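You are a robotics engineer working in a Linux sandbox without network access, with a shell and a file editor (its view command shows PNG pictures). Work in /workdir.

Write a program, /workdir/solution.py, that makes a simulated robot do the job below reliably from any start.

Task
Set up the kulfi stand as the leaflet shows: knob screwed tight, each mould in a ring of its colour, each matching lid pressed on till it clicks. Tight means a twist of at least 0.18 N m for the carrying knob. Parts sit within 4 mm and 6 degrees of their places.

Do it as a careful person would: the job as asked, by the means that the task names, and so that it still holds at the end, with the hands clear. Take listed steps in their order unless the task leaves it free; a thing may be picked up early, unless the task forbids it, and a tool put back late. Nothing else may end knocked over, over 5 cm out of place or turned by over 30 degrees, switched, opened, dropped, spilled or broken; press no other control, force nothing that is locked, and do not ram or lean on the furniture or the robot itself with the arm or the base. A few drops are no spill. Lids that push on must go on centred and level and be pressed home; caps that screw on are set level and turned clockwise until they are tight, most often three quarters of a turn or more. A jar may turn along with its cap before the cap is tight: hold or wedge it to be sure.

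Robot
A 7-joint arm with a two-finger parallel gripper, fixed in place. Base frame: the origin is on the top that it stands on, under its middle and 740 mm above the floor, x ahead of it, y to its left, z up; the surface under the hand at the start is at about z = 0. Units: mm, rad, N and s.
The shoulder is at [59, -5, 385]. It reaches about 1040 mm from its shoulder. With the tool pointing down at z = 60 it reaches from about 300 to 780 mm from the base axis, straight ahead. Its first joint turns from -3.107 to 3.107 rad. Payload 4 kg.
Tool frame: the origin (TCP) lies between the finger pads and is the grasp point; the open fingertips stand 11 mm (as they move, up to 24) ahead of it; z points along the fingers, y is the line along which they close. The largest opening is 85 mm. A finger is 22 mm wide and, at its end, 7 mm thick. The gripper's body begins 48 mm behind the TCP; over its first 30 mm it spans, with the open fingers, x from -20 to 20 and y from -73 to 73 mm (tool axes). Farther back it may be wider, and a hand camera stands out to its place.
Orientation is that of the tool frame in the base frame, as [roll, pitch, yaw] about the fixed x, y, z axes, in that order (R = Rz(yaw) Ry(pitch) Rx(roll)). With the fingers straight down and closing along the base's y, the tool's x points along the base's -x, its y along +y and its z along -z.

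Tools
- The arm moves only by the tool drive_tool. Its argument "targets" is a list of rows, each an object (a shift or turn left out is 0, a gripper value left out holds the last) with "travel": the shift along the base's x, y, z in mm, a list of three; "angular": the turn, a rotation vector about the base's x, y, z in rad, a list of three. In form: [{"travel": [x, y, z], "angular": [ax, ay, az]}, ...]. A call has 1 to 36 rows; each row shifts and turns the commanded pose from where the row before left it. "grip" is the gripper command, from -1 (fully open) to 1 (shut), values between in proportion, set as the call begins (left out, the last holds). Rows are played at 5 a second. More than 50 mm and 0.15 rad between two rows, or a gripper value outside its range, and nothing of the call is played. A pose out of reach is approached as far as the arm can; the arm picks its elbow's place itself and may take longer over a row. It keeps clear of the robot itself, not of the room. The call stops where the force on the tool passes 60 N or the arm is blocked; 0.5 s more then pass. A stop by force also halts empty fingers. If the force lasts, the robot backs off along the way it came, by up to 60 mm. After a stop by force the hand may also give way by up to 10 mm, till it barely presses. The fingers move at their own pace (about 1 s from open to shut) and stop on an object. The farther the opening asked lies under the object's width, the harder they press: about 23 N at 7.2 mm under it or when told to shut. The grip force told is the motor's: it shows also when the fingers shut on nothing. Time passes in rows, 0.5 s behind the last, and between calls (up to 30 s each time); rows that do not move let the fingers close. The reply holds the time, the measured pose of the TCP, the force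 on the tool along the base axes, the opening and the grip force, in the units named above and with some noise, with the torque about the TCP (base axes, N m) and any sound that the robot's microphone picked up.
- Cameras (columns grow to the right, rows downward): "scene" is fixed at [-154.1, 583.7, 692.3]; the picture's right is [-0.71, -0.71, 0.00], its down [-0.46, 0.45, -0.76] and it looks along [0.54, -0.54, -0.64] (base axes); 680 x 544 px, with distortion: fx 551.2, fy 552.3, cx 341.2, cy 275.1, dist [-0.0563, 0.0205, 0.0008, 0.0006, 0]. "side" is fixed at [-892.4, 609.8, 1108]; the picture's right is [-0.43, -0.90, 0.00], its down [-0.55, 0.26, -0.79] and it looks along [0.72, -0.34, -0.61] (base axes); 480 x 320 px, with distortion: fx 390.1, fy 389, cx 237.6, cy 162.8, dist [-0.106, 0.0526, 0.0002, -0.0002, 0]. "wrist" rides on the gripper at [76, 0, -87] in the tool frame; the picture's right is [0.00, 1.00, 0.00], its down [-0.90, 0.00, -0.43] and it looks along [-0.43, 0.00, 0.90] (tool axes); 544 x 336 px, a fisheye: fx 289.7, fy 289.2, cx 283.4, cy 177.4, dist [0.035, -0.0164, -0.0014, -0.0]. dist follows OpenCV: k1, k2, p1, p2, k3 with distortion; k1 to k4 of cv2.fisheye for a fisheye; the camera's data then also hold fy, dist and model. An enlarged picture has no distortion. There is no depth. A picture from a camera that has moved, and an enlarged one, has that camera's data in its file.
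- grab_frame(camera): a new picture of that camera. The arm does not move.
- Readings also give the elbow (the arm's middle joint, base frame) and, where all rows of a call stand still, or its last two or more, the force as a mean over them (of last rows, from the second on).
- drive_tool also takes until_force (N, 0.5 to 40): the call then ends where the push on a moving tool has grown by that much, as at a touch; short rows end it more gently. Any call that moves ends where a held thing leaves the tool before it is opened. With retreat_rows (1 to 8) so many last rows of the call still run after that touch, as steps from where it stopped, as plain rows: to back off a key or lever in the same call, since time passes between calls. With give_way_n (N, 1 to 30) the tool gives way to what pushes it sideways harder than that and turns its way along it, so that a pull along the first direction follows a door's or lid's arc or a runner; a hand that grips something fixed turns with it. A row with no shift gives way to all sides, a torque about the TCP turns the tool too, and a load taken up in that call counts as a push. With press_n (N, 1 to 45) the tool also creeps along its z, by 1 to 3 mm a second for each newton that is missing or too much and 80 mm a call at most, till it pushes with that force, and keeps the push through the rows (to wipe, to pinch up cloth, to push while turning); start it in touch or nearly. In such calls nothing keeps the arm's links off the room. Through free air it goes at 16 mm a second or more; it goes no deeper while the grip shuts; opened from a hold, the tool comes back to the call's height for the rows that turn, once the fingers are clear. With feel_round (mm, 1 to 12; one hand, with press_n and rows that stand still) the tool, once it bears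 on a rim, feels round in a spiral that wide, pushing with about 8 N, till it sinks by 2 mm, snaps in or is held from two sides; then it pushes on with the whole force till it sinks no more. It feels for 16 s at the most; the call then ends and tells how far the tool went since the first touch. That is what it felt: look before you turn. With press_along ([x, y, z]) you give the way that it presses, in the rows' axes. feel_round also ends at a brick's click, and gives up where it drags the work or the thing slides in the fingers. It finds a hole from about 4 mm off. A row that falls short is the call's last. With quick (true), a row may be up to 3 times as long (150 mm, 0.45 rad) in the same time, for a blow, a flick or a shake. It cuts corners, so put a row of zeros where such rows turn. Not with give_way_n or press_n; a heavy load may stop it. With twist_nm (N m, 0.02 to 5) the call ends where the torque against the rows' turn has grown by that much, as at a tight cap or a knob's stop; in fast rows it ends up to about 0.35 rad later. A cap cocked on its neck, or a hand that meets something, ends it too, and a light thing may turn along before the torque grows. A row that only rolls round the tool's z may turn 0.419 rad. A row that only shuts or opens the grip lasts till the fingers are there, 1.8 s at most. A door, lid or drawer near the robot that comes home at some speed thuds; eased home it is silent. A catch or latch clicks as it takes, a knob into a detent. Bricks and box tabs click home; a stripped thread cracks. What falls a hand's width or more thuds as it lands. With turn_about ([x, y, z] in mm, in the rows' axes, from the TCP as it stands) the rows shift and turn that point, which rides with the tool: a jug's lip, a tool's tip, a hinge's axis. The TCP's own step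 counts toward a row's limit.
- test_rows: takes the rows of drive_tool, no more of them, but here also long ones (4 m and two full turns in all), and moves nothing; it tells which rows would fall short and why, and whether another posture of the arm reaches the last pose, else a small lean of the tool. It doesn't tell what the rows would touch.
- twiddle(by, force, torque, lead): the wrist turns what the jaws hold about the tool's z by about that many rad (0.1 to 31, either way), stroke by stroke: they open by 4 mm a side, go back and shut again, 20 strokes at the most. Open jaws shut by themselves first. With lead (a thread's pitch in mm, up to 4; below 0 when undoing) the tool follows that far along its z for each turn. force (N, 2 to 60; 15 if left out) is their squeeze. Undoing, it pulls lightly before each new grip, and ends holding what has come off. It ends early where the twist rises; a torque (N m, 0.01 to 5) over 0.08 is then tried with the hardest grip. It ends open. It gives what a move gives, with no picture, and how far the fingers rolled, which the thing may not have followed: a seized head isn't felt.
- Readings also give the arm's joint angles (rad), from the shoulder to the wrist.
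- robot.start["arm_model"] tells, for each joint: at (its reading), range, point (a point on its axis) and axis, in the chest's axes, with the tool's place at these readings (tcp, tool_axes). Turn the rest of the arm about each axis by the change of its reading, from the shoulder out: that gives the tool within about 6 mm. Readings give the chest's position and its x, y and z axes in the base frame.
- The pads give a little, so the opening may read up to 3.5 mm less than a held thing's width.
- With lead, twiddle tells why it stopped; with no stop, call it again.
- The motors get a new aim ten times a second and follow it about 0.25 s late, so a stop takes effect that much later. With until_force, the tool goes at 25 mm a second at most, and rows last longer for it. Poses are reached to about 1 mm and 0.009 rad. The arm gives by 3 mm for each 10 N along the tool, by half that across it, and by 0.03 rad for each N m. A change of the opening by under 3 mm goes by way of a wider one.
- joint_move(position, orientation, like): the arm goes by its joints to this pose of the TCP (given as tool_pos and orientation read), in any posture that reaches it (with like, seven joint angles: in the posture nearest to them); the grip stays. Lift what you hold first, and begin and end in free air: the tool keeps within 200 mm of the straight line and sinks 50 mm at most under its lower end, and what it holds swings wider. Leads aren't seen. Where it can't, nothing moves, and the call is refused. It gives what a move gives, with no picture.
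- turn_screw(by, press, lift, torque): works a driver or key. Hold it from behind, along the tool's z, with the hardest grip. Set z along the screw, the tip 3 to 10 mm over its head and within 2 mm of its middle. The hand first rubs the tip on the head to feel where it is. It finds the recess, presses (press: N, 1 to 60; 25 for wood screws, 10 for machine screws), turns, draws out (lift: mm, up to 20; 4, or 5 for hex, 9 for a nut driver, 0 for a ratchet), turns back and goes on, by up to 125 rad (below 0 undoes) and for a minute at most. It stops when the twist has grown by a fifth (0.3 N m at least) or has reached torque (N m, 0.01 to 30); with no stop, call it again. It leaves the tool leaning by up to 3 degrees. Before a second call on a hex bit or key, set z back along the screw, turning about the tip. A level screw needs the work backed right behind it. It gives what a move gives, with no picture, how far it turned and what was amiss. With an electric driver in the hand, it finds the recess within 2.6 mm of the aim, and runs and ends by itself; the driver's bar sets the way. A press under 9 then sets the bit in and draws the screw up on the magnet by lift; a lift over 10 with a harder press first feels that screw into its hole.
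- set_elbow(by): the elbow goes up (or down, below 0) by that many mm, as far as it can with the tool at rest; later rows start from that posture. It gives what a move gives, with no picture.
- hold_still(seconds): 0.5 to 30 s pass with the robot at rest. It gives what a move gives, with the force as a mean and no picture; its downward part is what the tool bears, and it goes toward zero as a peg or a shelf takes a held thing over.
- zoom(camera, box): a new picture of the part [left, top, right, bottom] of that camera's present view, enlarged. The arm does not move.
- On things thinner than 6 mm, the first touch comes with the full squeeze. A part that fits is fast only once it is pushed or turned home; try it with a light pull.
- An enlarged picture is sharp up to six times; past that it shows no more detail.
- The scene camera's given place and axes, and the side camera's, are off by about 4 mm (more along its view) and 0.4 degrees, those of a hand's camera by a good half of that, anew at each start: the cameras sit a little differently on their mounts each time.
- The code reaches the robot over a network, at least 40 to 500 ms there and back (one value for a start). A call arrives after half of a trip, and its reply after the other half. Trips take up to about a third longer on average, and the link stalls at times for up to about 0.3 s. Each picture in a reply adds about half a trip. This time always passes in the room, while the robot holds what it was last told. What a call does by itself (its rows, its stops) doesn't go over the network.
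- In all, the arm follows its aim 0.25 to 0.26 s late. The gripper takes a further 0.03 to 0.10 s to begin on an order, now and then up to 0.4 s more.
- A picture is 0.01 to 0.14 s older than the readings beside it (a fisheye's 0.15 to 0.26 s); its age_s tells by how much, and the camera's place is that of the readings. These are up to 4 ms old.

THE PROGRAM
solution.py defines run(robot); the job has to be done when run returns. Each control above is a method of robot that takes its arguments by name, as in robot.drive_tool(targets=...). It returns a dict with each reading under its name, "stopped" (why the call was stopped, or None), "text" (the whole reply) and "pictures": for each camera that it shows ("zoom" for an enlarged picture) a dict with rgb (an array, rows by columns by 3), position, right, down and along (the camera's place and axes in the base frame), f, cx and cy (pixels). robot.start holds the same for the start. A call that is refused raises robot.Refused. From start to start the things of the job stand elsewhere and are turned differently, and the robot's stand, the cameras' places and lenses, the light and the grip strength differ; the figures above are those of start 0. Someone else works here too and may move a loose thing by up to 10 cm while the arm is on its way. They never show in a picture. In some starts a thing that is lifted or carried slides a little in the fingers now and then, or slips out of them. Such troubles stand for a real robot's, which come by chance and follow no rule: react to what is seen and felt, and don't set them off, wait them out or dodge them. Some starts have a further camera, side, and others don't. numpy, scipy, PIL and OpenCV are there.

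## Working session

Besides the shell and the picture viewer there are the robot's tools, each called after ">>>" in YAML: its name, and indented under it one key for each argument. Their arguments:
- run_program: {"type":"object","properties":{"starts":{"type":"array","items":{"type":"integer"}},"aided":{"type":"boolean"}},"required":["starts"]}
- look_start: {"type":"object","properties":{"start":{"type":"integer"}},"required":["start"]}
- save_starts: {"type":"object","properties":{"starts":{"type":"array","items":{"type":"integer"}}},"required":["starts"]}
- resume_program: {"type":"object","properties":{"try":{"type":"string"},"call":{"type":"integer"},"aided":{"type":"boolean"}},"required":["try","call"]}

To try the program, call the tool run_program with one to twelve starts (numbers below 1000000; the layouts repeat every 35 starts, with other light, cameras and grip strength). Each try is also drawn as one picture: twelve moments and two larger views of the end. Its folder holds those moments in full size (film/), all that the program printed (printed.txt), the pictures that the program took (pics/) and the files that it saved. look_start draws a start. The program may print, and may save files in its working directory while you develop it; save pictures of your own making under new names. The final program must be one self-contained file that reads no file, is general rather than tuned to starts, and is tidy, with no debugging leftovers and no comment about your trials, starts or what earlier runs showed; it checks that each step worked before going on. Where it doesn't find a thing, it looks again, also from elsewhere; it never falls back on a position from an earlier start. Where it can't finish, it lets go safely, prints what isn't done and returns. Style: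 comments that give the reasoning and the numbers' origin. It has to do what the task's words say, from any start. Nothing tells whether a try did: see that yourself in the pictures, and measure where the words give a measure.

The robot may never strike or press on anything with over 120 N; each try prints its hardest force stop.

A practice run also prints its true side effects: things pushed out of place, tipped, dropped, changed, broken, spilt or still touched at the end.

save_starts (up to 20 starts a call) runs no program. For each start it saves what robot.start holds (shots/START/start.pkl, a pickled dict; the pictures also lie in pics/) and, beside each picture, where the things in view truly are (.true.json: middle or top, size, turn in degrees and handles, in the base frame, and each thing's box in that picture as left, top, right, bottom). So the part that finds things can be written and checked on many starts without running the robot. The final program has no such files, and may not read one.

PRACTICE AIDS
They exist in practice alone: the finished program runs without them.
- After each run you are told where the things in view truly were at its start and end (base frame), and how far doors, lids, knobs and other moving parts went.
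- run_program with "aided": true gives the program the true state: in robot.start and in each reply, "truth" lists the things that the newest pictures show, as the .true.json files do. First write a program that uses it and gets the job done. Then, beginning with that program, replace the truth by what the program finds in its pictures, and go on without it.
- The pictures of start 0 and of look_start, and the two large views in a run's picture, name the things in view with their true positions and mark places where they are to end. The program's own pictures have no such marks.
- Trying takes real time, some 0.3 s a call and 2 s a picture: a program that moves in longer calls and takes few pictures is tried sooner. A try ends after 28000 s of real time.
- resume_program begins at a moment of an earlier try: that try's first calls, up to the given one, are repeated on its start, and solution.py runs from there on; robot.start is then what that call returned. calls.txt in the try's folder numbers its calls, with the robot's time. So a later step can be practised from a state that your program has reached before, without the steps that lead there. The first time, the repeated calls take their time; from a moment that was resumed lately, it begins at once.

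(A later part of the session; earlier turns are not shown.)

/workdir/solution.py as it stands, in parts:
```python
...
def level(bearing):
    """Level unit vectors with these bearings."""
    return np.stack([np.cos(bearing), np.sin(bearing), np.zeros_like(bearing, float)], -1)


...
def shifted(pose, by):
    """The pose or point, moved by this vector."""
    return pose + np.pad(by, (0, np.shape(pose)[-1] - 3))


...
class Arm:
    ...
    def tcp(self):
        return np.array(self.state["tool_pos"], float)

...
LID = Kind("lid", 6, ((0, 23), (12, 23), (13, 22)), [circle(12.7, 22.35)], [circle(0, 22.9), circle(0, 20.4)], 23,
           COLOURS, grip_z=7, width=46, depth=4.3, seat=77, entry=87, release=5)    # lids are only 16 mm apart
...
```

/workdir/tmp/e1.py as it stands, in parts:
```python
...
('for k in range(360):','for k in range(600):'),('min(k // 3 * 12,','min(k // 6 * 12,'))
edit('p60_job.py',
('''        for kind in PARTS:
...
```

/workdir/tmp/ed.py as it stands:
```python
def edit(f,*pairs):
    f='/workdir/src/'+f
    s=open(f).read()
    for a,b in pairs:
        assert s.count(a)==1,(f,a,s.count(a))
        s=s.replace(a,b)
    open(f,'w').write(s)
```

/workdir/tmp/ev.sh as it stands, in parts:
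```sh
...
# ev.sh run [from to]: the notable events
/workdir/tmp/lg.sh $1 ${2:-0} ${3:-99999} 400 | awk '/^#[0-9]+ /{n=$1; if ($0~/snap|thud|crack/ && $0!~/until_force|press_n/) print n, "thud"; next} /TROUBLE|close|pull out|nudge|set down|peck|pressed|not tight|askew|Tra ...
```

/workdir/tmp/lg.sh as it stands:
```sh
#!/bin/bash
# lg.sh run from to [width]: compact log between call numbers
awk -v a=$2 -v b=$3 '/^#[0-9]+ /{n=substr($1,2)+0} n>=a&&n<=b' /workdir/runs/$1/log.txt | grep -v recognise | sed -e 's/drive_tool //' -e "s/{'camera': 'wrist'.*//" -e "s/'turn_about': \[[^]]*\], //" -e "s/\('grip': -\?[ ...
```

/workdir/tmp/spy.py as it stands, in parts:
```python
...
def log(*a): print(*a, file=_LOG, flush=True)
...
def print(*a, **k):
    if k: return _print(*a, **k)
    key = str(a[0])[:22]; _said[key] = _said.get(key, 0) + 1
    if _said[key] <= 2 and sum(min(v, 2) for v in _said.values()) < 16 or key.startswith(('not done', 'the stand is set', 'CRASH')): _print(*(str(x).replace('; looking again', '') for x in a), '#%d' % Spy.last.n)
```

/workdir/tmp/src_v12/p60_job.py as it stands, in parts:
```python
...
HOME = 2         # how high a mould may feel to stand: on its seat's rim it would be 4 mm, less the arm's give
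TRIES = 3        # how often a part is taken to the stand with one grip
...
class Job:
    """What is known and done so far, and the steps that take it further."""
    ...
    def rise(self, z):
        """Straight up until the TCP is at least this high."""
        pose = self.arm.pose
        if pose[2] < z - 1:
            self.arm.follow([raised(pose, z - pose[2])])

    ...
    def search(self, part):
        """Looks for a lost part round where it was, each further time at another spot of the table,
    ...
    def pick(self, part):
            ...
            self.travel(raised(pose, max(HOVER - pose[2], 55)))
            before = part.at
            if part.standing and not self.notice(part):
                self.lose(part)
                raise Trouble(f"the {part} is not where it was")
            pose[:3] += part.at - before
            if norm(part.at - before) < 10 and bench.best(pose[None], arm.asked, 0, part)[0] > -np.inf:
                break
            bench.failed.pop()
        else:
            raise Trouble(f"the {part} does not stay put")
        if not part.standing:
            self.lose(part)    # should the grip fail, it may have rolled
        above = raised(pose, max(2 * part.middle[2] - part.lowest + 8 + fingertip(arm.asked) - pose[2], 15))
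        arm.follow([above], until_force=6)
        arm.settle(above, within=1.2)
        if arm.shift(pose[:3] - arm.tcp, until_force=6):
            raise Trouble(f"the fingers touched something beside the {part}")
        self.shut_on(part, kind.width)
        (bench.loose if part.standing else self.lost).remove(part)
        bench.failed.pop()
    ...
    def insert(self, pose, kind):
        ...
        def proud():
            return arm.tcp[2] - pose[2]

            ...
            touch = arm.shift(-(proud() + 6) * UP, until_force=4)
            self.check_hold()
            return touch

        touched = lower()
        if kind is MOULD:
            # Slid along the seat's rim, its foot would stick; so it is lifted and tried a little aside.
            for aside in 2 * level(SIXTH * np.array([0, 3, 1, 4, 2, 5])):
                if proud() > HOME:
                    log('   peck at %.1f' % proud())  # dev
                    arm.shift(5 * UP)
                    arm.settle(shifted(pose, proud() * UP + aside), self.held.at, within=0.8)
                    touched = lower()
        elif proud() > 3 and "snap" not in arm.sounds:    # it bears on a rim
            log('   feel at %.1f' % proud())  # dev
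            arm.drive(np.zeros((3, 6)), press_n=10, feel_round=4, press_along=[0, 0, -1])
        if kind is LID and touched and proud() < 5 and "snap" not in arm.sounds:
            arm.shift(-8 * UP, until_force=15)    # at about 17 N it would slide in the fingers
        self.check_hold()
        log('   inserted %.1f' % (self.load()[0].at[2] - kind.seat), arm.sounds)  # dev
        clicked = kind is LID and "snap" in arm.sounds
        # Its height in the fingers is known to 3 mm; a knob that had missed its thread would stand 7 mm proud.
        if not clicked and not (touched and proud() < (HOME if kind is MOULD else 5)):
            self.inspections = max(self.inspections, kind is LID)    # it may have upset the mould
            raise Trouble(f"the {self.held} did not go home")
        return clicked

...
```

```bash
cd /workdir && cat > tmp/h7.py <<'EOF'
import re,glob,collections,numpy as np
tot=collections.Counter()
for f in sorted(glob.glob('/workdir/runs/0[45]*/log.txt')):
    d=f.split('/')[3]
    if d<'043': continue
    L=open(f).read().split('\n'); kind=None; ev=[]; e1=e2=''
    for i,l in enumerate(L):
        if l.startswith('place '): kind=(re.search('spacer|rack|knob|mould|lid',l) or [None])[0]; ev=[]
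        if l.startswith('   held'): e1=l.split('err')[1].replace(' ','')
        if l.startswith('   fitted'): e2=l.split('err')[1].replace(' ','')
        if l.startswith(('   feel at','   peck at')): ev.append(l.split()[2])
        if l.startswith('   inserted'):
            tot[kind,bool(ev)]+=1
            if ev and kind in('lid','mould'): print(d[:3]+d[9:],kind,e1,e2 if kind=='lid' else '',' '.join(ev),'->',l.split()[1],'snap' in l, re.findall(r'stopped.*|\{.*\}$',L[i-1].split(' q ')[-1])[0][:90] if kind=='lid' and re.findall(r'stopped.*|\{.*\}$',L[i-1].split(' q ')[-1]) else '')
print(tot)
EOF
python3 tmp/h7.py
```

```text
044100 mould [4.6,4.3,-4.4]  36.6 36.3 36.9 36.0 36.7 36.8 -> 36.7 False 
044100 mould [-6.2,0.8,-4.7]  37.2 37.5 37.1 37.5 37.3 37.0 -> 37.4 False 
044100 mould [-6.5,-5.3,-3.4]  36.8 37.3 36.3 36.8 36.6 37.0 -> 37.1 False 
044100 lid [-0.4,-0.4,0.3] [1.1,-0.6,-0.0] 8.6 -> -0.2 True stopped in row 3: it sank and bears again, or is held from two sides; the commanded pose i
044100 lid [-0.4,0.0,0.1] [0.5,-0.6,-0.0] 10.0 -> -1.3 True stopped in row 3: it sank and bears again, or is held from two sides; the commanded pose i
044100 lid [0.2,-0.9,-0.7] [0.0,-0.5,0.0] 8.7 -> -0.4 True stopped in row 3: it sank and bears again, or is held from two sides; the commanded pose i
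044112 lid [-1.0,-0.8,-0.5] [-0.4,-0.0,0.0] 7.2 -> -0.0 True stopped in row 3: it sank and bears again, or is held from two sides; the commanded pose i
044113 lid [0.7,-0.8,0.4] [1.2,-0.7,-0.0] 8.8 -> 0.0 True stopped in row 3: it sank and bears again, or is held from two sides; the commanded pose i
044113 lid [0.6,0.0,-0.4] [1.3,-1.1,-0.0] 8.4 -> -0.8 True stopped in row 3: it sank and bears again, or is held from two sides; the commanded pose i
044113 lid [0.3,0.3,0.3] [1.5,-0.8,-0.0] 8.5 -> -0.1 True stopped in row 3: it sank and bears again, or is held from two sides; the commanded pose i
044114 lid [-0.5,-0.0,-0.4] [0.2,-0.1,-0.0] 9.1 -> -0.2 True stopped in row 3: it sank and bears again, or is held from two sides; the commanded pose i
044114 lid [-0.5,1.0,-0.3] [0.2,0.2,-0.0] 9.9 -> -0.7 True stopped in row 3: it sank and bears again, or is held from two sides; the commanded pose i
044114 lid [-0.5,0.8,0.3] [1.1,-0.1,-0.0] 9.1 -> -0.1 True stopped in row 3: it sank and bears again, or is held from two sides; the commanded pose i
044115 mould [-0.1,2.2,2.0]  2.7 2.9 3.6 2.8 3.5 3.4 -> 4.3 False 
044115 mould [1.3,1.1,1.9]  2.7 2.5 2.9 2.7 4.4 3.5 -> 4.7 False 
044115 mould [0.1,-0.5,2.4]  2.5 2.3 2.8 3.7 2.7 2.7 -> 4.4 False 
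044115 lid [-0.4,0.0,0.4] [-0.1,1.6,0.0] 9.1 -> 0.0 True stopped in row 3: it sank and bears again, or is held from two sides; the commanded pose i
044115 lid [-0.7,0.2,0.2] [0.2,0.3,-0.0] 9.4 -> 0.1 True stopped in row 3: it sank and bears again, or is held from two sides; the commanded pose i
044115 lid [0.5,0.5,-0.4] [1.1,1.6,-0.0] 9.8 -> -0.1 True stopped in row 3: it sank and bears again, or is held from two sides; the commanded pose i
044116 mould [-0.4,-3.2,1.8]  3.9 5.2 3.5 3.2 5.4 2.8 -> 4.9 False 
044116 mould [-0.5,0.3,1.9]  2.1 3.7 2.1 -> 1.9 False 
044116 mould [-4.4,0.6,-2.4]  37.3 38.3 36.1 37.2 36.8 -> 0.6 False 
044116 lid [0.4,-0.5,-0.5] [0.2,-0.7,-0.0] 8.4 -> 0.1 True stopped in row 3: it sank and bears again, or is held from two sides; the commanded pose i
044116 lid [-0.6,0.3,-0.1] [0.8,-0.6,-0.0] 9.5 -> -0.4 True stopped in row 3: it sank and bears again, or is held from two sides; the commanded pose i
044116 lid [-0.4,-0.4,-0.9] [-0.0,-1.2,-0.0] 9.1 -> -0.2 True stopped in row 3: it sank and bears again, or is held from two sides; the commanded pose i
044116 lid [-1.0,-0.6,0.1] [0.5,-1.1,-2.0] 11.5 -> 10.0 False {'the tool went since the first touch': [-0.5, -5.6, -0.8]}
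044116 lid [-1.8,-0.4,-1.1] [0.3,-0.8,-2.0] 11.1 -> 8.5 False {'the tool went since the first touch': [-1.9, 2.9, -2.1]}
044116 lid [-1.4,1.1,-0.3] [-2.1,-0.9,-2.1] 10.5 -> 5.4 False {'the tool went since the first touch': [-7.5, 1.2, -3.2]}
044116 lid [-0.3,-0.1,0.0] [-3.6,-2.6,-3.3] 10.4 -> 6.8 False {'the tool went since the first touch': [-2.6, -0.6, -1.9]}
044116 lid [-0.6,-0.6,0.0] [-5.7,-2.6,-3.5] 8.3 -> 4.2 False stopped in row 1: the force on the tool changed by as much as was asked; the commanded pos
044117 mould [-3.8,2.1,-2.1]  38.0 38.0 37.2 37.6 37.4 35.4 -> 38.1 False 
044117 mould [-0.5,5.5,-3.7]  37.6 37.4 38.0 37.1 37.7 37.2 -> 37.7 False 
044117 mould [-4.7,-0.1,-3.4]  37.5 37.8 36.8 37.8 37.3 37.6 -> 37.6 False 
044117 lid [0.1,-0.8,-0.2] [0.7,-0.0,-0.0] 9.7 -> -0.1 True stopped in row 3: it sank and bears again, or is held from two sides; the commanded pose i
044117 lid [-0.5,-0.4,0.5] [1.0,-0.9,-0.0] 9.1 -> 0.0 True stopped in row 3: it sank and bears again, or is held from two sides; the commanded pose i
044117 lid [-0.0,-1.6,-0.8] [0.9,-0.7,0.0] 9.6 -> -0.4 True stopped in row 3: it sank and bears again, or is held from two sides; the commanded pose i
044118 mould [-1.3,-2.4,-0.2]  4.5 4.3 -> 1.6 False 
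044118 mould [7.3,7.9,-14.3]  27.8 27.5 28.2 27.5 28.1 27.9 -> 27.7 False 
044118 mould [-9.7,-13.1,-13.9]  27.1 27.0 26.8 27.4 26.6 27.0 -> 26.4 False 
044118 lid [-0.7,0.6,-0.9] [0.6,0.1,-0.0] 8.8 -> -0.7 True stopped in row 3: it sank and bears again, or is held from two sides; the commanded pose i
044118 lid [-1.4,0.7,0.0] [-0.6,-0.1,-0.0] 9.7 -> -0.1 True stopped in row 3: it sank and bears again, or is held from two sides; the commanded pose i
044118 lid [-0.7,0.2,-0.3] [-1.0,-0.2,0.0] 8.7 -> -0.2 True stopped in row 3: it sank and bears again, or is held from two sides; the commanded pose i
044118 lid [-0.9,-0.2,-0.7] [-0.8,0.4,0.0] 8.9 -> -0.0 True stopped in row 3: it sank and bears again, or is held from two sides; the commanded pose i
044118 lid [-0.6,-0.7,-0.2] [-0.4,0.4,-0.0] 9.0 -> 0.1 True stopped in row 3: it sank and bears again, or is held from two sides; the commanded pose i
044119 lid [0.1,-0.0,0.1] [0.6,0.1,0.0] 8.6 -> -1.0 True stopped in row 3: it sank and bears again, or is held from two sides; the commanded pose i
044119 lid [-0.1,-0.1,0.3] [0.5,0.4,-0.0] 8.6 -> -0.1 True stopped in row 3: it sank and bears again, or is held from two sides; the commanded pose i
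044119 lid [-1.0,1.1,-0.7] [0.5,-0.1,-0.0] 8.5 -> -2.4 True stopped in row 3: it sank and bears again, or is held from two sides; the commanded pose i
044119 lid [-0.7,0.2,0.1] [0.7,-0.1,-0.0] 9.0 -> -0.2 True stopped in row 3: it sank and bears again, or is held from two sides; the commanded pose i
044119 lid [-1.0,0.5,-0.3] [-0.3,-0.6,-0.0] 9.0 -> -0.1 True stopped in row 3: it sank and bears again, or is held from two sides; the commanded pose i
044122 lid [0.1,0.2,-0.1] [0.5,-0.9,-0.0] 9.2 -> -0.0 True stopped in row 3: it sank and bears again, or is held from two sides; the commanded pose i
044122 lid [-0.1,0.8,-0.4] [0.2,0.4,-0.0] 9.2 -> 0.0 True stopped in row 3: it sank and bears again, or is held from two sides; the commanded pose i
044122 lid [-0.7,0.3,0.2] [-0.2,0.5,-0.0] 9.6 -> -0.2 True stopped in row 3: it sank and bears again, or is held from two sides; the commanded pose i
044122 lid [-0.9,0.2,0.1] [-1.2,-0.3,-0.0] 9.5 -> -0.0 True stopped in row 3: it sank and bears again, or is held from two sides; the commanded pose i
045100 lid [0.0,-0.2,0.3] [1.1,-1.1,-0.0] 8.5 -> 0.0 True stopped in row 3: it sank and bears again, or is held from two sides; the commanded pose i
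045100 lid [-0.0,-0.4,-0.1] [1.0,-1.0,-0.0] 9.4 -> 0.2 True stopped in row 3: it sank and bears again, or is held from two sides; the commanded pose i
045100 lid [-0.2,-0.7,0.0] [1.7,-1.0,-0.0] 9.1 -> -0.3 True stopped in row 3: it sank and bears again, or is held from two sides; the commanded pose i
045115 lid [-0.5,0.7,-0.8] [1.0,1.9,-0.0] 9.8 -> -0.3 True stopped in row 3: it sank and bears again, or is held from two sides; the commanded pose i
045115 lid [0.3,0.8,0.3] [0.8,1.6,-0.0] 10.1 -> -0.1 True stopped in row 3: it sank and bears again, or is held from two sides; the commanded pose i
045116 lid [-0.8,-0.1,0.5] [-0.9,-0.5,-0.0] 9.4 -> -0.2 True stopped in row 3: it sank and bears again, or is held from two sides; the commanded pose i
045116 lid [-0.4,-0.1,0.2] [0.6,-0.5,-0.0] 8.9 -> 0.4 True stopped in row 3: it sank and bears again, or is held from two sides; the commanded pose i
045116 lid [-0.4,-0.4,-0.1] [-0.0,-0.6,-0.0] 9.1 -> 0.1 True stopped in row 3: it sank and bears again, or is held from two sides; the commanded pose i
045116 lid [-0.4,-1.1,-0.5] [1.0,0.2,-0.0] 9.4 -> 0.1 True stopped in row 3: it sank and bears again, or is held from two sides; the commanded pose i
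045117 lid [0.6,-0.3,-0.4] [-0.2,-0.8,0.0] 8.8 -> -0.1 True stopped in row 3: it sank and bears again, or is held from two sides; the commanded pose i
045117 lid [-0.1,-0.5,0.2] [1.3,-0.3,-0.0] 10.1 -> 0.1 True stopped in row 3: it sank and bears again, or is held from two sides; the commanded pose i
045117 lid [0.3,-0.5,0.3] [1.8,-0.2,-0.0] 10.0 -> -0.1 True stopped in row 3: it sank and bears again, or is held from two sides; the commanded pose i
045118 lid [-1.3,-0.2,-0.4] [0.2,-0.7,-0.0] 8.8 -> 0.0 True stopped in row 3: it sank and bears again, or is held from two sides; the commanded pose i
045118 lid [-0.7,0.3,0.0] [-0.1,-0.4,-0.0] 9.7 -> -0.1 True stopped in row 3: it sank and bears again, or is held from two sides; the commanded pose i
045118 lid [-0.6,-0.5,-0.2] [-0.4,-0.6,-0.0] 9.1 -> 0.1 True stopped in row 3: it sank and bears again, or is held from two sides; the commanded pose i
045118 lid [-1.1,0.2,-0.7] [-1.3,-0.1,-0.0] 8.4 -> -0.2 True stopped in row 3: it sank and bears again, or is held from two sides; the commanded pose i
045118 lid [-0.4,-0.3,-0.3] [-1.1,0.2,-0.0] 8.7 -> -0.3 True stopped in row 3: it sank and bears again, or is held from two sides; the commanded pose i
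045118 lid [-0.5,-0.2,-0.1] [0.2,0.1,-0.0] 9.5 -> -0.2 True stopped in row 3: it sank and bears again, or is held from two sides; the commanded pose i
045120 lid [-0.5,-0.6,0.6] [0.9,-1.0,-0.0] 9.4 -> -1.9 True stopped in row 3: it sank and bears again, or is held from two sides; the commanded pose i
045123 lid [-0.0,-0.3,0.2] [1.3,0.2,-0.0] 9.4 -> 0.2 True stopped in row 3: it sank and bears again, or is held from two sides; the commanded pose i
045123 lid [0.2,-0.8,-1.1] [1.0,0.1,0.0] 7.5 -> -1.1 True stopped in row 3: it sank and bears again, or is held from two sides; the commanded pose i
045124 lid [-0.6,0.3,0.2] [-0.1,-0.7,-0.0] 8.9 -> 0.0 True stopped in row 3: it sank and bears again, or is held from two sides; the commanded pose i
045124 lid [-0.4,-0.9,0.7] [-0.1,-0.1,-0.0] 8.7 -> 0.3 True stopped in row 3: it sank and bears again, or is held from two sides; the commanded pose i
045125 lid [1.1,0.5,-0.7] [1.4,-0.5,0.0] 8.5 -> -0.3 True stopped in row 3: it sank and bears again, or is held from two sides; the commanded pose i
045125 lid [1.3,-0.2,-0.3] [2.2,0.8,-0.0] 9.0 -> 0.0 True stopped in row 3: it sank and bears again, or is held from two sides; the commanded pose i
045126 lid [0.8,-0.7,0.5] [0.9,-0.5,-0.0] 9.0 -> 0.1 True stopped in row 3: it sank and bears again, or is held from two sides; the commanded pose i
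045126 lid [1.1,0.0,-0.2] [1.5,-1.1,-0.0] 8.9 -> 0.0 True stopped in row 3: it sank and bears again, or is held from two sides; the commanded pose i
045127 lid [0.8,-0.3,-0.3] [1.5,-0.1,-0.0] 9.7 -> 7.8 False {'the tool went since the first touch': [-0.6, -0.3, -1.4]}
045127 lid [1.2,0.7,-1.1] [1.0,-0.7,-0.0] 9.3 -> 5.9 False {'the tool went since the first touch': [-3.3, -5.0, -2.7]}
045127 lid [-0.0,-0.1,0.6] [0.7,-0.3,0.0] 9.4 -> 0.9 True stopped in row 3: it sank and bears again, or is held from two sides; the commanded pose i
045127 lid [0.3,-0.2,-0.2] [1.5,-0.0,-0.0] 9.1 -> 0.0 True stopped in row 3: it sank and bears again, or is held from two sides; the commanded pose i
045128 lid [-0.8,0.2,-0.1] [-0.3,-0.3,-0.0] 8.9 -> 0.1 True stopped in row 3: it sank and bears again, or is held from two sides; the commanded pose i
045128 lid [-0.2,1.1,0.4] [-0.4,0.5,0.0] 8.6 -> 0.1 True stopped in row 3: it sank and bears again, or is held from two sides; the commanded pose i
047141 lid [-0.6,-0.4,0.2] [-1.0,0.3,-0.0] 8.5 -> -0.1 True stopped in row 3: it sank and bears again, or is held from two sides; the commanded pose i
047141 lid [-0.4,-0.2,-0.1] [1.0,-0.2,-0.0] 8.9 -> 0.1 True stopped in row 3: it sank and bears again, or is held from two sides; the commanded pose i
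047144 lid [-0.1,-0.0,-0.2] [-0.0,-0.2,0.0] 7.4 -> -0.2 True stopped in row 3: it sank and bears again, or is held from two sides; the commanded pose i
047145 lid [0.1,0.9,-0.4] [0.8,0.4,-0.0] 8.9 -> -0.1 True stopped in row 3: it sank and bears again, or is held from two sides; the commanded pose i
047146 lid [-1.0,-0.3,-0.2] [0.3,0.3,0.0] 8.8 -> -0.2 True stopped in row 3: it sank and bears again, or is held from two sides; the commanded pose i
047148 lid [-1.2,-0.2,-0.5] [-0.8,-1.3,0.0] 8.6 -> -0.0 True stopped in row 3: it sank and bears again, or is held from two sides; the commanded pose i
047148 lid [-1.4,-0.4,0.2] [0.4,-0.7,-0.0] 8.8 -> -0.1 True stopped in row 3: it sank and bears again, or is held from two sides; the commanded pose i
047148 lid [-0.3,-0.3,0.6] [-0.4,-1.0,0.0] 9.0 -> 0.1 True stopped in row 3: it sank and bears again, or is held from two sides; the commanded pose i
047149 lid [0.1,0.2,-0.2] [-0.1,0.3,0.0] 7.7 -> -0.3 True stopped in row 3: it sank and bears again, or is held from two sides; the commanded pose i
047149 lid [0.4,0.2,-0.4] [0.8,0.6,-0.0] 9.9 -> 0.0 True stopped in row 3: it sank and bears again, or is held from two sides; the commanded pose i
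047149 lid [0.6,1.0,-0.5] [0.5,0.3,-0.0] 8.4 -> -0.1 True stopped in row 3: it sank and bears again, or is held from two sides; the commanded pose i
047150 lid [0.6,0.2,-0.7] [1.1,-0.1,-0.0] 9.1 -> -0.0 True stopped in row 3: it sank and bears again, or is held from two sides; the commanded pose i
047150 lid [0.4,0.2,-0.3] [0.8,-0.4,-0.0] 9.0 -> 0.1 True stopped in row 3: it sank and bears again, or is held from two sides; the commanded pose i
047150 lid [0.6,-1.1,-0.5] [0.4,-0.2,-0.0] 9.0 -> 0.1 True stopped in row 3: it sank and bears again, or is held from two sides; the commanded pose i
048142 lid [0.1,-0.7,-0.2] [-0.1,-1.9,-0.0] 9.8 -> -0.3 True stopped in row 3: it sank and bears again, or is held from two sides; the commanded pose i
049143 lid [0.6,-0.5,-0.7] [0.5,-0.2,0.0] 9.2 -> -0.3 True stopped in row 3: it sank and bears again, or is held from two sides; the commanded pose i
049143 lid [0.1,-0.1,-0.5] [0.2,1.0,0.0] 8.6 -> -0.2 True stopped in row 3: it sank and bears again, or is held from two sides; the commanded pose i
051152 lid [0.3,-0.5,0.4] [1.4,-0.2,-0.0] 8.8 -> 0.0 True stopped in row 3: it sank and bears again, or is held from two sides; the commanded pose i
051155 mould [2.6,-7.0,0.3]  40.7 39.6 40.1 38.4 38.4 38.0 -> 37.8 False 
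051155 lid [0.6,0.5,0.5] [0.9,0.1,-0.0] 9.1 -> 0.1 True stopped in row 3: it sank and bears again, or is held from two sides; the commanded pose i
051159 lid [-0.3,-0.2,0.2] [0.6,-0.6,-0.0] 9.4 -> -0.2 True stopped in row 3: it sank and bears again, or is held from two sides; the commanded pose i
051159 lid [-0.3,-0.4,-0.4] [0.7,-1.4,-0.0] 9.0 -> 0.1 True stopped in row 3: it sank and bears again, or is held from two sides; the commanded pose i
051162 lid [-0.0,0.0,-0.4] [0.5,0.8,-0.0] 9.5 -> -0.2 True stopped in row 3: it sank and bears again, or is held from two sides; the commanded pose i
051162 lid [0.2,0.8,-0.3] [0.4,0.1,-0.0] 9.0 -> 0.0 True stopped in row 3: it sank and bears again, or is held from two sides; the commanded pose i
051162 lid [1.0,-0.2,-0.7] [-0.2,0.7,0.0] 8.7 -> -0.5 True stopped in row 3: it sank and bears again, or is held from two sides; the commanded pose i
Counter({('mould', False): 219, ('lid', False): 134, ('lid', True): 95, ('knob', False): 37, ('rack', False): 36, ('spacer', False): 24, ('mould', True): 16, ('spacer', True): 15})
```

```bash
cd /workdir/tmp && python3 - <<'EOF'
from ed import edit
edit('p60_job.py',
("""        bench.failed.pop()
        self.tries = 0
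        self.rise(arm.tcp[2] + max(100 * on_stand - part.lowest, 18))
""","""        bench.failed.pop()
        # A part that keeps the fingers wider apart than its width sits askew, and has to be gripped anew.
        self.tries = TRIES if arm.state["opening"] > kind.width + 1 else 0
        self.rise(arm.tcp[2] + max(100 * on_stand - part.lowest, 18))
"""),
("""                if proud() > HOME:
""","""                if HOME < proud() < 12:    # higher up it has missed the ring, by more than this could mend
"""),
("""            self.inspections = max(self.inspections, kind is LID)    # it may have upset the mould
""","""            if kind is LID:    # it may have swung in the fingers and upset the mould
                self.tries, self.inspections = TRIES, max(self.inspections, 1)
"""))
EOF
cd /workdir && ./build.sh dev && cat >> solution.py <<'EOF'

_insert = Job.insert
_miss = {'n': 0}
def insert(self, pose, kind):
    if kind is LID:
        _miss['n'] += 1
        if _miss['n'] in (2, 5, 7):
            a = np.random.default_rng().uniform(0, 6.3); far = np.random.default_rng().uniform(5.5, 8)
            log('INJECTED MISS', far, a); pose = shifted(pose, far * level(np.array(a)))
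    return _insert(self, pose, kind)
Job.insert = insert
EOF
```

```text
2121 solution.py
```

>>> run_program:
  starts: [190,225,194,187]
  aided: true

```text
start 190: the program ran to its end; ended at 1009 s after 511 calls; force stops 0; side effects: none; picture: runs/052_start190/film.png
truly, at the start (base frame, mm): kulfi stand middle [363.0, 302.0, 44.0], turned 2.0 degrees; spacer tube middle [521.0, 536.0, 18.0], turned -82.0 degrees; ring rack middle [120.0, 287.0, 15.0], turned 9.0 degrees; kulfi mould middle [601.0, 72.0, 40.0], turned -9.0 degrees; kulfi mould middle [656.0, 374.0, 40.0], turned 11.0 degrees; kulfi mould middle [629.0, 511.0, 40.0], turned 47.0 degrees; kulfi mould middle [487.0, 464.0, 40.0], turned -39.0 degrees; kulfi mould middle [651.0, 582.0, 40.0], turned 116.0 degrees; kulfi mould middle [521.0, 589.0, 40.0], turned 79.0 degrees; carrying knob middle [398.0, 446.0, 29.0], turned 70.0 degrees; mould lid middle [264.0, 172.0, 7.0], turned 176.0 degrees; mould lid middle [588.0, 269.0, 7.0], turned -124.0 degrees; mould lid middle [682.0, 147.0, 7.0], turned 166.0 degrees; mould lid middle [506.0, 63.0, 7.0], turned 115.0 degrees; mould lid middle [511.0, 319.0, 7.0], turned -22.0 degrees; mould lid middle [518.0, 167.0, 7.0], turned 102.0 degrees
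truly, at the end (base frame, mm): kulfi stand middle [362.0, 301.0, 44.0], turned 1.0 degrees; spacer tube middle [362.0, 301.0, 25.0], turned -81.0 degrees; ring rack middle [362.0, 301.0, 58.0], turned 1.0 degrees; kulfi mould middle [300.0, 301.0, 47.0], turned 44.0 degrees; kulfi mould middle [333.0, 247.0, 47.0], turned -46.0 degrees; kulfi mould middle [331.0, 354.0, 47.0], turned 142.0 degrees; kulfi mould middle [425.0, 302.0, 47.0], turned -28.0 degrees; kulfi mould middle [392.0, 355.0, 47.0], turned -113.0 degrees; kulfi mould middle [395.0, 247.0, 47.0], turned 48.0 degrees; carrying knob middle [362.0, 301.0, 101.0], turned 50.0 degrees; mould lid middle [300.0, 301.0, 84.0], turned -154.0 degrees; mould lid middle [392.0, 355.0, 84.0], turned -5.0 degrees; mould lid middle [395.0, 247.0, 84.0], turned -94.0 degrees; mould lid middle [425.0, 302.0, 84.0], turned -154.0 degrees; mould lid middle [333.0, 247.0, 84.0], turned 15.0 degrees; mould lid middle [331.0, 354.0, 84.0], turned 105.0 degrees
the pink mould did not go home #232
the green lid did not go home #349
the pink lid did not go home #468
the stand is set up #511

start 225: the program ran to its end; ended at 966 s after 465 calls; force stops 0; side effects: none; picture: runs/052_start225/film.png
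truly, at the start (base frame, mm): kulfi stand middle [363.0, 302.0, 44.0], turned 2.0 degrees; spacer tube middle [521.0, 536.0, 18.0], turned -82.0 degrees; ring rack middle [120.0, 287.0, 15.0], turned 9.0 degrees; kulfi mould middle [601.0, 72.0, 40.0], turned -9.0 degrees; kulfi mould middle [656.0, 374.0, 40.0], turned 11.0 degrees; kulfi mould middle [629.0, 511.0, 40.0], turned 47.0 degrees; kulfi mould middle [487.0, 464.0, 40.0], turned -39.0 degrees; kulfi mould middle [651.0, 582.0, 40.0], turned 116.0 degrees; kulfi mould middle [521.0, 589.0, 40.0], turned 79.0 degrees; carrying knob middle [398.0, 446.0, 29.0], turned 70.0 degrees; mould lid middle [264.0, 172.0, 7.0], turned 176.0 degrees; mould lid middle [588.0, 269.0, 7.0], turned -124.0 degrees; mould lid middle [682.0, 147.0, 7.0], turned 166.0 degrees; mould lid middle [506.0, 63.0, 7.0], turned 115.0 degrees; mould lid middle [511.0, 319.0, 7.0], turned -22.0 degrees; mould lid middle [518.0, 167.0, 7.0], turned 102.0 degrees
truly, at the end (base frame, mm): kulfi stand middle [364.0, 300.0, 44.0], turned 2.0 degrees; spacer tube middle [364.0, 299.0, 25.0], turned -78.0 degrees; ring rack middle [364.0, 299.0, 58.0], turned 2.0 degrees; kulfi mould middle [302.0, 297.0, 47.0], turned 42.0 degrees; kulfi mould middle [335.0, 244.0, 47.0], turned -44.0 degrees; kulfi mould middle [331.0, 352.0, 47.0], turned -31.0 degrees; kulfi mould middle [426.0, 301.0, 47.0], turned -27.0 degrees; kulfi mould middle [392.0, 355.0, 47.0], turned 152.0 degrees; kulfi mould middle [397.0, 247.0, 47.0], turned 81.0 degrees; carrying knob middle [364.0, 300.0, 101.0], turned 50.0 degrees; mould lid middle [302.0, 297.0, 84.0], turned -105.0 degrees; mould lid middle [392.0, 355.0, 84.0], turned -171.0 degrees;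 mould lid middle [331.0, 352.0, 84.0], turned 176.0 degrees; mould lid middle [426.0, 301.0, 84.0], turned -130.0 degrees; mould lid middle [335.0, 244.0, 84.0], turned -84.0 degrees; mould lid middle [397.0, 247.0, 84.0], turned 104.0 degrees
the green lid did not go home #347
the stand is set up #465

start 194: the program ran to its end; ended at 1037 s after 465 calls; force stops 0; side effects: none; picture: runs/052_start194/film.png
truly, at the start (base frame, mm): kulfi stand middle [470.0, -64.0, 44.0], turned -45.0 degrees; spacer tube middle [791.0, 98.0, 18.0], turned -52.0 degrees; ring rack middle [316.0, 122.0, 15.0], turned -17.0 degrees; kulfi mould middle [755.0, -95.0, 40.0], turned 119.0 degrees; kulfi mould middle [645.0, -129.0, 40.0], turned 4.0 degrees; kulfi mould middle [704.0, -286.0, 40.0], turned 50.0 degrees; kulfi mould middle [817.0, -149.0, 40.0], turned 72.0 degrees; kulfi mould middle [678.0, -25.0, 40.0], turned -117.0 degrees; kulfi mould middle [510.0, 79.0, 40.0], turned 126.0 degrees; carrying knob middle [581.0, 43.0, 29.0], turned 150.0 degrees; mould lid middle [527.0, -219.0, 7.0], turned -6.0 degrees; mould lid middle [583.0, -287.0, 7.0], turned -31.0 degrees; mould lid middle [705.0, -196.0, 7.0], turned -126.0 degrees; mould lid middle [401.0, -369.0, 7.0], turned 92.0 degrees; mould lid middle [412.0, -182.0, 7.0], turned -135.0 degrees; mould lid middle [759.0, 31.0, 7.0], turned -82.0 degrees
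truly, at the end (base frame, mm): kulfi stand middle [470.0, -64.0, 44.0], turned -45.0 degrees; spacer tube middle [470.0, -63.0, 25.0], turned -54.0 degrees; ring rack middle [470.0, -63.0, 58.0], turned -45.0 degrees; kulfi mould middle [426.0, -21.0, 47.0], turned 64.0 degrees; kulfi mould middle [531.0, -46.0, 47.0], turned -49.0 degrees; kulfi mould middle [487.0, -3.0, 47.0], turned 3.0 degrees; kulfi mould middle [513.0, -106.0, 47.0], turned 47.0 degrees; kulfi mould middle [410.0, -79.0, 47.0], turned -173.0 degrees; kulfi mould middle [455.0, -123.0, 47.0], turned 141.0 degrees; carrying knob middle [470.0, -63.0, 101.0], turned 136.0 degrees; mould lid middle [426.0, -21.0, 84.0], turned 39.0 degrees; mould lid middle [531.0, -46.0, 84.0], turned -75.0 degrees; mould lid middle [455.0, -123.0, 84.0], turned -100.0 degrees; mould lid middle [513.0, -106.0, 84.0], turned -134.0 degrees; mould lid middle [410.0, -79.0, 84.0], turned -143.0 degrees; mould lid middle [486.0, -3.0, 84.0], turned 73.0 degrees
the green lid did not go home #305
the green lid did not go home #419
the stand is set up #465

start 187: the program ran to its end; ended at 1666 s after 742 calls; force stops 0; side effects: none; picture: runs/052_start187/film.png
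truly, at the start (base frame, mm): kulfi stand middle [465.0, 295.0, 44.0], turned 0.0 degrees; spacer tube middle [482.0, 418.0, 18.0], turned -56.0 degrees; ring rack middle [239.0, 261.0, 15.0], turned 32.0 degrees; kulfi mould middle [477.0, 476.0, 40.0], turned -158.0 degrees; kulfi mould middle [604.0, 346.0, 40.0], turned -15.0 degrees; kulfi mould middle [678.0, 576.0, 40.0], turned 93.0 degrees; kulfi mould middle [718.0, 310.0, 40.0], turned -85.0 degrees; kulfi mould middle [776.0, 385.0, 40.0], turned 135.0 degrees; kulfi mould middle [622.0, 454.0, 40.0], turned -115.0 degrees; carrying knob middle [202.0, 407.0, 29.0], turned -15.0 degrees; mould lid middle [442.0, 120.0, 7.0], turned -155.0 degrees; mould lid middle [792.0, 281.0, 7.0], turned -161.0 degrees; mould lid middle [569.0, 61.0, 7.0], turned 146.0 degrees; mould lid middle [742.0, 130.0, 7.0], turned -68.0 degrees; mould lid middle [620.0, 191.0, 7.0], turned -14.0 degrees; mould lid middle [647.0, 269.0, 7.0], turned 24.0 degrees
truly, at the end (base frame, mm): kulfi stand middle [461.0, 289.0, 44.0], turned -1.0 degrees; spacer tube middle [460.0, 289.0, 25.0], turned -59.0 degrees; ring rack middle [461.0, 289.0, 58.0], turned 59.0 degrees; kulfi mould middle [428.0, 237.0, 47.0], turned 149.0 degrees; kulfi mould middle [430.0, 345.0, 49.0], turned -1.0 degrees; kulfi mould middle [399.0, 291.0, 47.0], turned 60.0 degrees; kulfi mould middle [493.0, 343.0, 47.0], turned 169.0 degrees; kulfi mould middle [492.0, 236.0, 47.0], turned 133.0 degrees; kulfi mould middle [523.0, 289.0, 47.0], turned -129.0 degrees; carrying knob middle [461.0, 289.0, 101.0], turned -32.0 degrees; mould lid middle [493.0, 343.0, 84.0], turned 157.0 degrees; mould lid middle [492.0, 236.0, 84.0], turned 176.0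 degrees; mould lid middle [399.0, 291.0, 84.0], turned -163.0 degrees; mould lid middle [428.0, 237.0, 84.0], turned 55.0 degrees; mould lid middle [428.0, 351.0, 85.0], turned 10.0 degrees; mould lid middle [523.0, 289.0, 84.0], turned 62.0 degrees
the yellow lid is not to be seen in its place #317
the yellow lid is not near [490. 235.] #343
the yellow mould stands askew; putting it in anew #533
the pink lid did not go home #626
the yellow lid did not go home #686
the stand is set up #742
```

```bash
cd /workdir && cp tmp/final_v12.py solution.py
tmp/lg.sh 052_start187 295 800 260 | grep -E "INJ|TROUBLE|inserted|fitted|done|pressed|^pick|^set down|pull out|close|askew" | sed -e 's/array(//g' -e 's/foot_top_z.*//' -e 's/  */ /g' | cut -c1-135 | tail -48
```

```text
 fitted pink mould [-0.32 -0.37 -0.53] [-0.01 0.01 1. ] 0.76 err [0.2, -0.9, -0.5]
 fitted pink mould [ 0.29 -1.04 -0.96] [-0.01 0.01 1. ] 0.80 err [-0.2, -0.5, -1.0]
 fitted yellow mould [ 0.16 -0.14 -0.68] [-0. 0. 1.] 0.79 err [-0.1, -1.1, -0.7]
pick yellow lid [577.12 409.65 0. ] merit 25.4 [577.12 409.65 24.47 -1.42 0. 0. ]
 fitted yellow mould [ 0.07 0.21 -0. ] [0.01 0.01 1. ] 0.67 err [0.2, -0.3, -0.0]
 inserted 1.5 snap
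 fitted yellow lid [-0.24 -0.22 -1.24] [ 0. -0. 1.] 0.38 err [3.6, -7.2, -2.7]
 done yellow lid clicked True truth ([3.7, -7.0, -1.5], {centre: [428.0, 351.0, 85.0], yaw: 10.0, tilt: 9, 
pick pink lid [646.56 268.78 0. ] merit 25.4 [646.56 268.78 24.47 -1.01 0. 0. ]
 fitted pink mould [-0.2 0.06 0. ] [-0. 0.02 1. ] 0.67 err [0.4, 0.1, -0.0]
 inserted -0.1 snap
 fitted pink lid [ 0.33 -0.76 0.33] [-0. -0. 1.] 0.82 err [-0.5, 0.1, -0.2]
 done pink lid clicked True truth ([-0.5, 0.1, -0.2], {centre: [523.0, 289.0, 84.0], yaw: 62.0, tilt: 0, 
pick pink lid [568.72 60.73 0. ] merit 25.6 [568.72 60.73 24.47 -0.4 0. 0. ]
 fitted pink mould [ 0.25 0. -0.01] [-0. -0. 1.] 0.73 err [0.0, 0.2, -0.0]
INJECTED MISS 6.440448795509836 2.122033127892817
 inserted 8.5 
TROUBLE the pink lid did not go home
set down pink lid -0.0 6 [594.67 176.11 0. ] 27.365723959297696 [595.16 176.25 30.73 0.06 -0.01 0. ]
 close [596.04 177.6 6.5 ] ([596.02, 177.17, 6.56]), [-0.01, 0.01, 1. ]), 0.92, ([0.0, -0.8, -0.4], {centre: [596.0, 178.0, 7.0], yaw: 
 fitted green mould [-0.06 0.53 -0.43] [-0.01 -0. 1. ] 0.73 err [0.2, -0.6, -0.4]
 fitted pink mould [ 0.05 0.13 -0.52] [-0. 0.01 1. ] 0.77 err [-0.0, -0.3, -0.5]
 fitted yellow mould [-0.32 0.22 -0.36] [ 0. -0. 1.] 0.77 err [-0.4, -1.0, -0.4]
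pick pink lid [596.01 177.18 0. ] merit 23.9 [596.01 177.18 24.47 2.28 0. 0. ]
 fitted pink mould [-0.1 0.25 0.01] [ 0. -0. 1.] 0.80 err [-0.4, 0.4, -0.0]
 inserted -0.3 snap
 fitted pink lid [-0.11 0.51 0.4 ] [0. 0. 1.] 0.88 err [-0.4, 0.3, -0.1]
 done pink lid clicked True truth ([-0.4, 0.3, -0.1], {centre: [399.0, 291.0, 84.0], yaw: -163.0, tilt: 0, 
pick yellow lid [779.67 278.69 0. ] merit 14.1 [775.57 279.33 26.26 2.99 -0.24 0. ]
pick yellow lid [791.49 280.09 0. ] merit 12.4 [787.39 280.74 26.26 2.98 -0.24 0. ]
 fitted yellow mould [ 0.11 0.07 -0.01] [-0. 0. 1.] 0.57 err [-0.3, -0.9, -0.0]
INJECTED MISS 7.780557055580779 5.936288226667897
 inserted 8.2 
TROUBLE the yellow lid did not go home
set down yellow lid -0.0 6 [590.74 125.28 0. ] 23.399705288967798 [590.53 131.03 33. 1.67 -0.25 0. ]
 close [592.26 125.07 6.5 ] ([592.33, 125.54, 6.91]), [-0.01, -0. , 1. ]), 0.93, ([-0.7, -0.5, -0.1], {centre: [593.0, 126.0, 7.0], yaw
 fitted green mould [-0.05 0.58 -0.34] [-0.01 -0. 1. ] 0.74 err [0.1, -0.5, -0.3]
 fitted yellow mould [ 0.07 -0.13 -0.24] [ 0.01 -0. 1. ] 0.76 err [-0.8, -0.4, -0.3]
pick yellow lid [592.28 125.52 0. ] merit 22.1 [592.28 125.52 24.47 -1.34 0. 0. ]
 fitted yellow mould [ 0.38 -0.55 -0. ] [0.02 0.01 1. ] 0.68 err [0.0, -0.2, -0.0]
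 inserted 0.6 snap
 fitted yellow lid [-0.56 0.09 0.85] [-0. -0. 1.] 0.72 err [-0.3, -0.6, 0.4]
 done yellow lid clicked True truth ([-0.3, -0.6, 0.4], {centre: [492.0, 236.0, 84.0], yaw: 176.0, tilt: 0, 
pick green lid [742.03 129.45 0. ] merit 21.4 [742.03 129.45 24.47 -0.99 0. 0. ]
 fitted green mould [-0.3 0.76 -0.01] [ 0. -0.01 1. ] 0.77 err [-0.4, 0.1, -0.0]
 inserted -0.0 snap
 fitted green lid [0.38 0.96 1.23] [0.01 0.01 1. ] 0.87 err [0.3, 0.9, 0.7]
 done green lid clicked True truth ([0.3, 0.9, 0.7], {centre: [428.0, 237.0, 84.0], yaw: 55.0, tilt: 0, 
```

>>> run_program:
  starts: [163]
  aided: false

```text
start 163: the program ran to its end; ended at 1144 s after 482 calls; force stops 0; side effects: none; picture: runs/053_start163/film.png
truly, at the start (base frame, mm): kulfi stand middle [296.0, -244.0, 44.0], turned -55.0 degrees; spacer tube middle [767.0, -26.0, 18.0], turned -116.0 degrees; ring rack middle [298.0, 87.0, 15.0], turned -13.0 degrees; kulfi mould middle [676.0, -250.0, 40.0], turned -109.0 degrees; kulfi mould middle [725.0, -172.0, 40.0], turned 95.0 degrees; kulfi mould middle [399.0, -76.0, 40.0], turned -127.0 degrees; kulfi mould middle [674.0, -66.0, 40.0], turned 99.0 degrees; kulfi mould middle [551.0, -149.0, 40.0], turned -154.0 degrees; kulfi mould middle [507.0, -60.0, 40.0], turned 101.0 degrees; carrying knob middle [448.0, -174.0, 29.0], turned -17.0 degrees; mould lid middle [433.0, -508.0, 7.0], turned -146.0 degrees; mould lid middle [474.0, -278.0, 7.0], turned -120.0 degrees; mould lid middle [418.0, -375.0, 7.0], turned -123.0 degrees; mould lid middle [512.0, -406.0, 7.0], turned -49.0 degrees; mould lid middle [463.0, 19.0, 7.0], turned 158.0 degrees; mould lid middle [577.0, -224.0, 7.0], turned 53.0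 degrees
truly, at the end (base frame, mm): kulfi stand middle [296.0, -244.0, 44.0], turned -55.0 degrees; spacer tube middle [296.0, -245.0, 25.0], turned -117.0 degrees; ring rack middle [295.0, -244.0, 58.0], turned 5.0 degrees; kulfi mould middle [357.0, -239.0, 47.0], turned -103.0 degrees; kulfi mould middle [322.0, -188.0, 47.0], turned 129.0 degrees; kulfi mould middle [260.0, -192.0, 47.0], turned -72.0 degrees; kulfi mould middle [234.0, -249.0, 47.0], turned 57.0 degrees; kulfi mould middle [269.0, -299.0, 47.0], turned -155.0 degrees; kulfi mould middle [330.0, -295.0, 47.0], turned 161.0 degrees; carrying knob middle [295.0, -244.0, 101.0], turned -34.0 degrees; mould lid middle [357.0, -239.0, 84.0], turned -138.0 degrees; mould lid middle [322.0, -188.0, 84.0], turned -106.0 degrees; mould lid middle [330.0, -295.0, 84.0], turned -155.0 degrees; mould lid middle [234.0, -249.0, 84.0], turned -47.0 degrees; mould lid middle [269.0, -299.0, 84.0], turned -5.0 degrees; mould lid middle [260.0, -192.0, 84.0], turned -91.0 degrees
the pink lid is not between the fingers; looking again
the pink lid is not where it was; looking again
the stand is set up
```

```bash
cd /workdir && md5sum solution.py tmp/final_v12.py && diff -r src tmp/src_v12; tmp/lg.sh 052_start187 575 605 250 | grep -v "grab_frame\|seen" | sed -e 's/array(//g' -e 's/foot_top_z.*//' -e 's/  */ /g' | cut -c1-200 | tail -32
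```

```text
fea3f7aac2a20363b96e8618c80cd95b  solution.py
fea3f7aac2a20363b96e8618c80cd95b  tmp/final_v12.py
diff -r src/p60_job.py tmp/src_v12/p60_job.py
440,441c440
<         # A part that keeps the fingers wider apart than its width sits askew, and has to be gripped anew.
<         self.tries = TRIES if arm.state["opening"] > kind.width + 1 else 0
---
>         self.tries = 0
616c615
<                 if HOME < proud() < 12:    # higher up it has missed the ring, by more than this could mend
---
>                 if proud() > HOME:
631,632c630
<             if kind is LID:    # it may have swung in the fingers and upset the mould
<                 self.tries, self.inspections = TRIES, max(self.inspections, 1)
---
>             self.inspections = max(self.inspections, kind is LID)    # it may have upset the mould
#586 {n: 12, d: [-161.8, -45.3, 126.4]} t 1307.4 [415.3, 363.7, 171.6] F [-0.3, -0.3, 0.7] Mz -0.01 w 46.2 
#587 zoom 
 held yellow lid moved [-0.67 0.38 0.03] axis [-0.01 0. 0. ] 0.98 err [0.0, -0.7, 0.5]
 stand [460.71 288.91 0. ] -1.0 0.66 truth [-0.3, -0.1, -0.5, -0.0]
 fitted yellow mould [ 0.07 0.21 -0. ] [0.01 0.01 1. ] 0.67 err [0.2, -0.3, -0.0]
#588 {until_force: 6, n: 7, d: [16.7, -19.4, -56.0]} t 1313.0 [432.4, 345.2, 113.7] F [0.1, 0.3, 0.3] Mz -0.02 w 46.2 
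#589 {n: 1, d: [-0.3, -0.7, 1.4]} t 1313.8 [432.2, 344.3, 116.1] F [-0.5, -0.2, -0.6] Mz 0.01 w 46.2 
#590 {until_force: 4, n: 1, d: [0.0, 0.0, -19.5]} t 1315.0 [432.2, 344.7, 112.6] F [-0.3, -0.1, 0.7] Mz -0.01 w 46.2 stopped in row 1: the force on the tool changed by as much as was asked; the comman
 feel at 10.0
#591 {press_n: 10, feel_round: 4, press_along: [0, 0, -1], n: 3, } t 1324.4 [428.2, 351.4, 104.1] F [-0.9, -1.3, 1.9] Mz -0.03 w 46.2 stopped in row 3: it sank and bears again, or is held from two sid
 inserted 1.5 snap
#592 {grip: -0.19, n: 1, } t 1325.5 [428.3, 351.7, 103.8] F [0.2, -0.3, -0.1] Mz 0.0 w 51.3 
#593 {n: 5, d: [0.0, 0.0, 61.2]} t 1327.2 [429.1, 351.8, 165.1] F [-0.2, -0.8, -0.2] Mz -0.04 w 51.3 
#594 zoom 
 stand [460.86 288.98 0. ] -0.9 0.63 truth [-0.1, -0.0, -0.5, 0.1]
 fitted yellow lid [-0.24 -0.22 -1.24] [ 0. -0. 1.] 0.38 err [3.6, -7.2, -2.7]
 done yellow lid clicked True truth ([3.7, -7.0, -1.5], {centre: [428.0, 351.0, 85.0], yaw: 10.0, tilt: 9, 
pick pink lid [646.56 268.78 0. ] merit 25.4 [646.56 268.78 24.47 -1.01 0. 0. ]
#595 {grip: -0.50, n: 1, } t 1329.5 [429.1, 351.7, 164.9] F [0.6, -0.7, -0.1] Mz 0.03 w 64.0 
#596 {n: 12, d: [217.5, -82.9, -39.9]} t 1332.8 [644.5, 268.7, 124.2] F [-0.6, 0.4, -0.3] Mz 0.0 w 64.0 
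#598 {until_force: 6, n: 5, d: [3.1, -0.0, -84.7]} t 1337.7 [647.7, 269.1, 40.2] F [-0.3, -0.9, -0.2] Mz 0.02 w 64.0 
#599 {until_force: 6, n: 1, d: [-0.1, -0.4, -15.7]} t 1339.0 [648.6, 266.8, 23.7] F [-0.9, 0.4, -0.6] Mz -0.03 w 64.0 
#600 {grip: 1.0, n: 1, } t 1340.8 [648.7, 267.0, 24.1] F [0.2, 0.0, 0.3] Mz 0.04 w 45.7 
#601 {n: 3, d: [0.0, 0.0, 18.0]} t 1342.0 [648.8, 267.4, 41.5] F [0.0, -0.2, -0.7] Mz -0.02 w 45.7 
place pink lid [522.85 287.94 77. ] merit 16.2 [524.73 287.23 101.1 -0.36 0. 0. ]
#602 {n: 12, d: [-147.5, 28.6, 128.6]} t 1345.5 [500.6, 298.2, 172.1] F [1.1, -0.5, 0.7] Mz -0.02 w 45.7 
#603 zoom 
 held pink lid moved [-0.72 0.39 -0.01] axis [-0. -0. 0.] 0.94 err [-0.1, -0.2, -0.5]
 stand [460.76 289.28 0. ] -0.9 0.68 truth [-0.2, 0.3, -0.5, 0.1]
 fitted pink mould [-0.2 0.06 0. ] [-0. 0.02 1. ] 0.67 err [0.4, 0.1, -0.0]
#604 {until_force: 6, n: 7, d: [24.3, -8.9, -58.0]} t 1351.1 [524.6, 289.2, 112.7] F [0.3, -0.3, -0.1] Mz 0.01 w 45.7 
#605 {n: 1, d: [0.2, -0.0, 1.0]} t 1352.0 [525.6, 288.8, 113.9] F [0.2, 0.5, 0.5] Mz -0.01 w 45.7 
```

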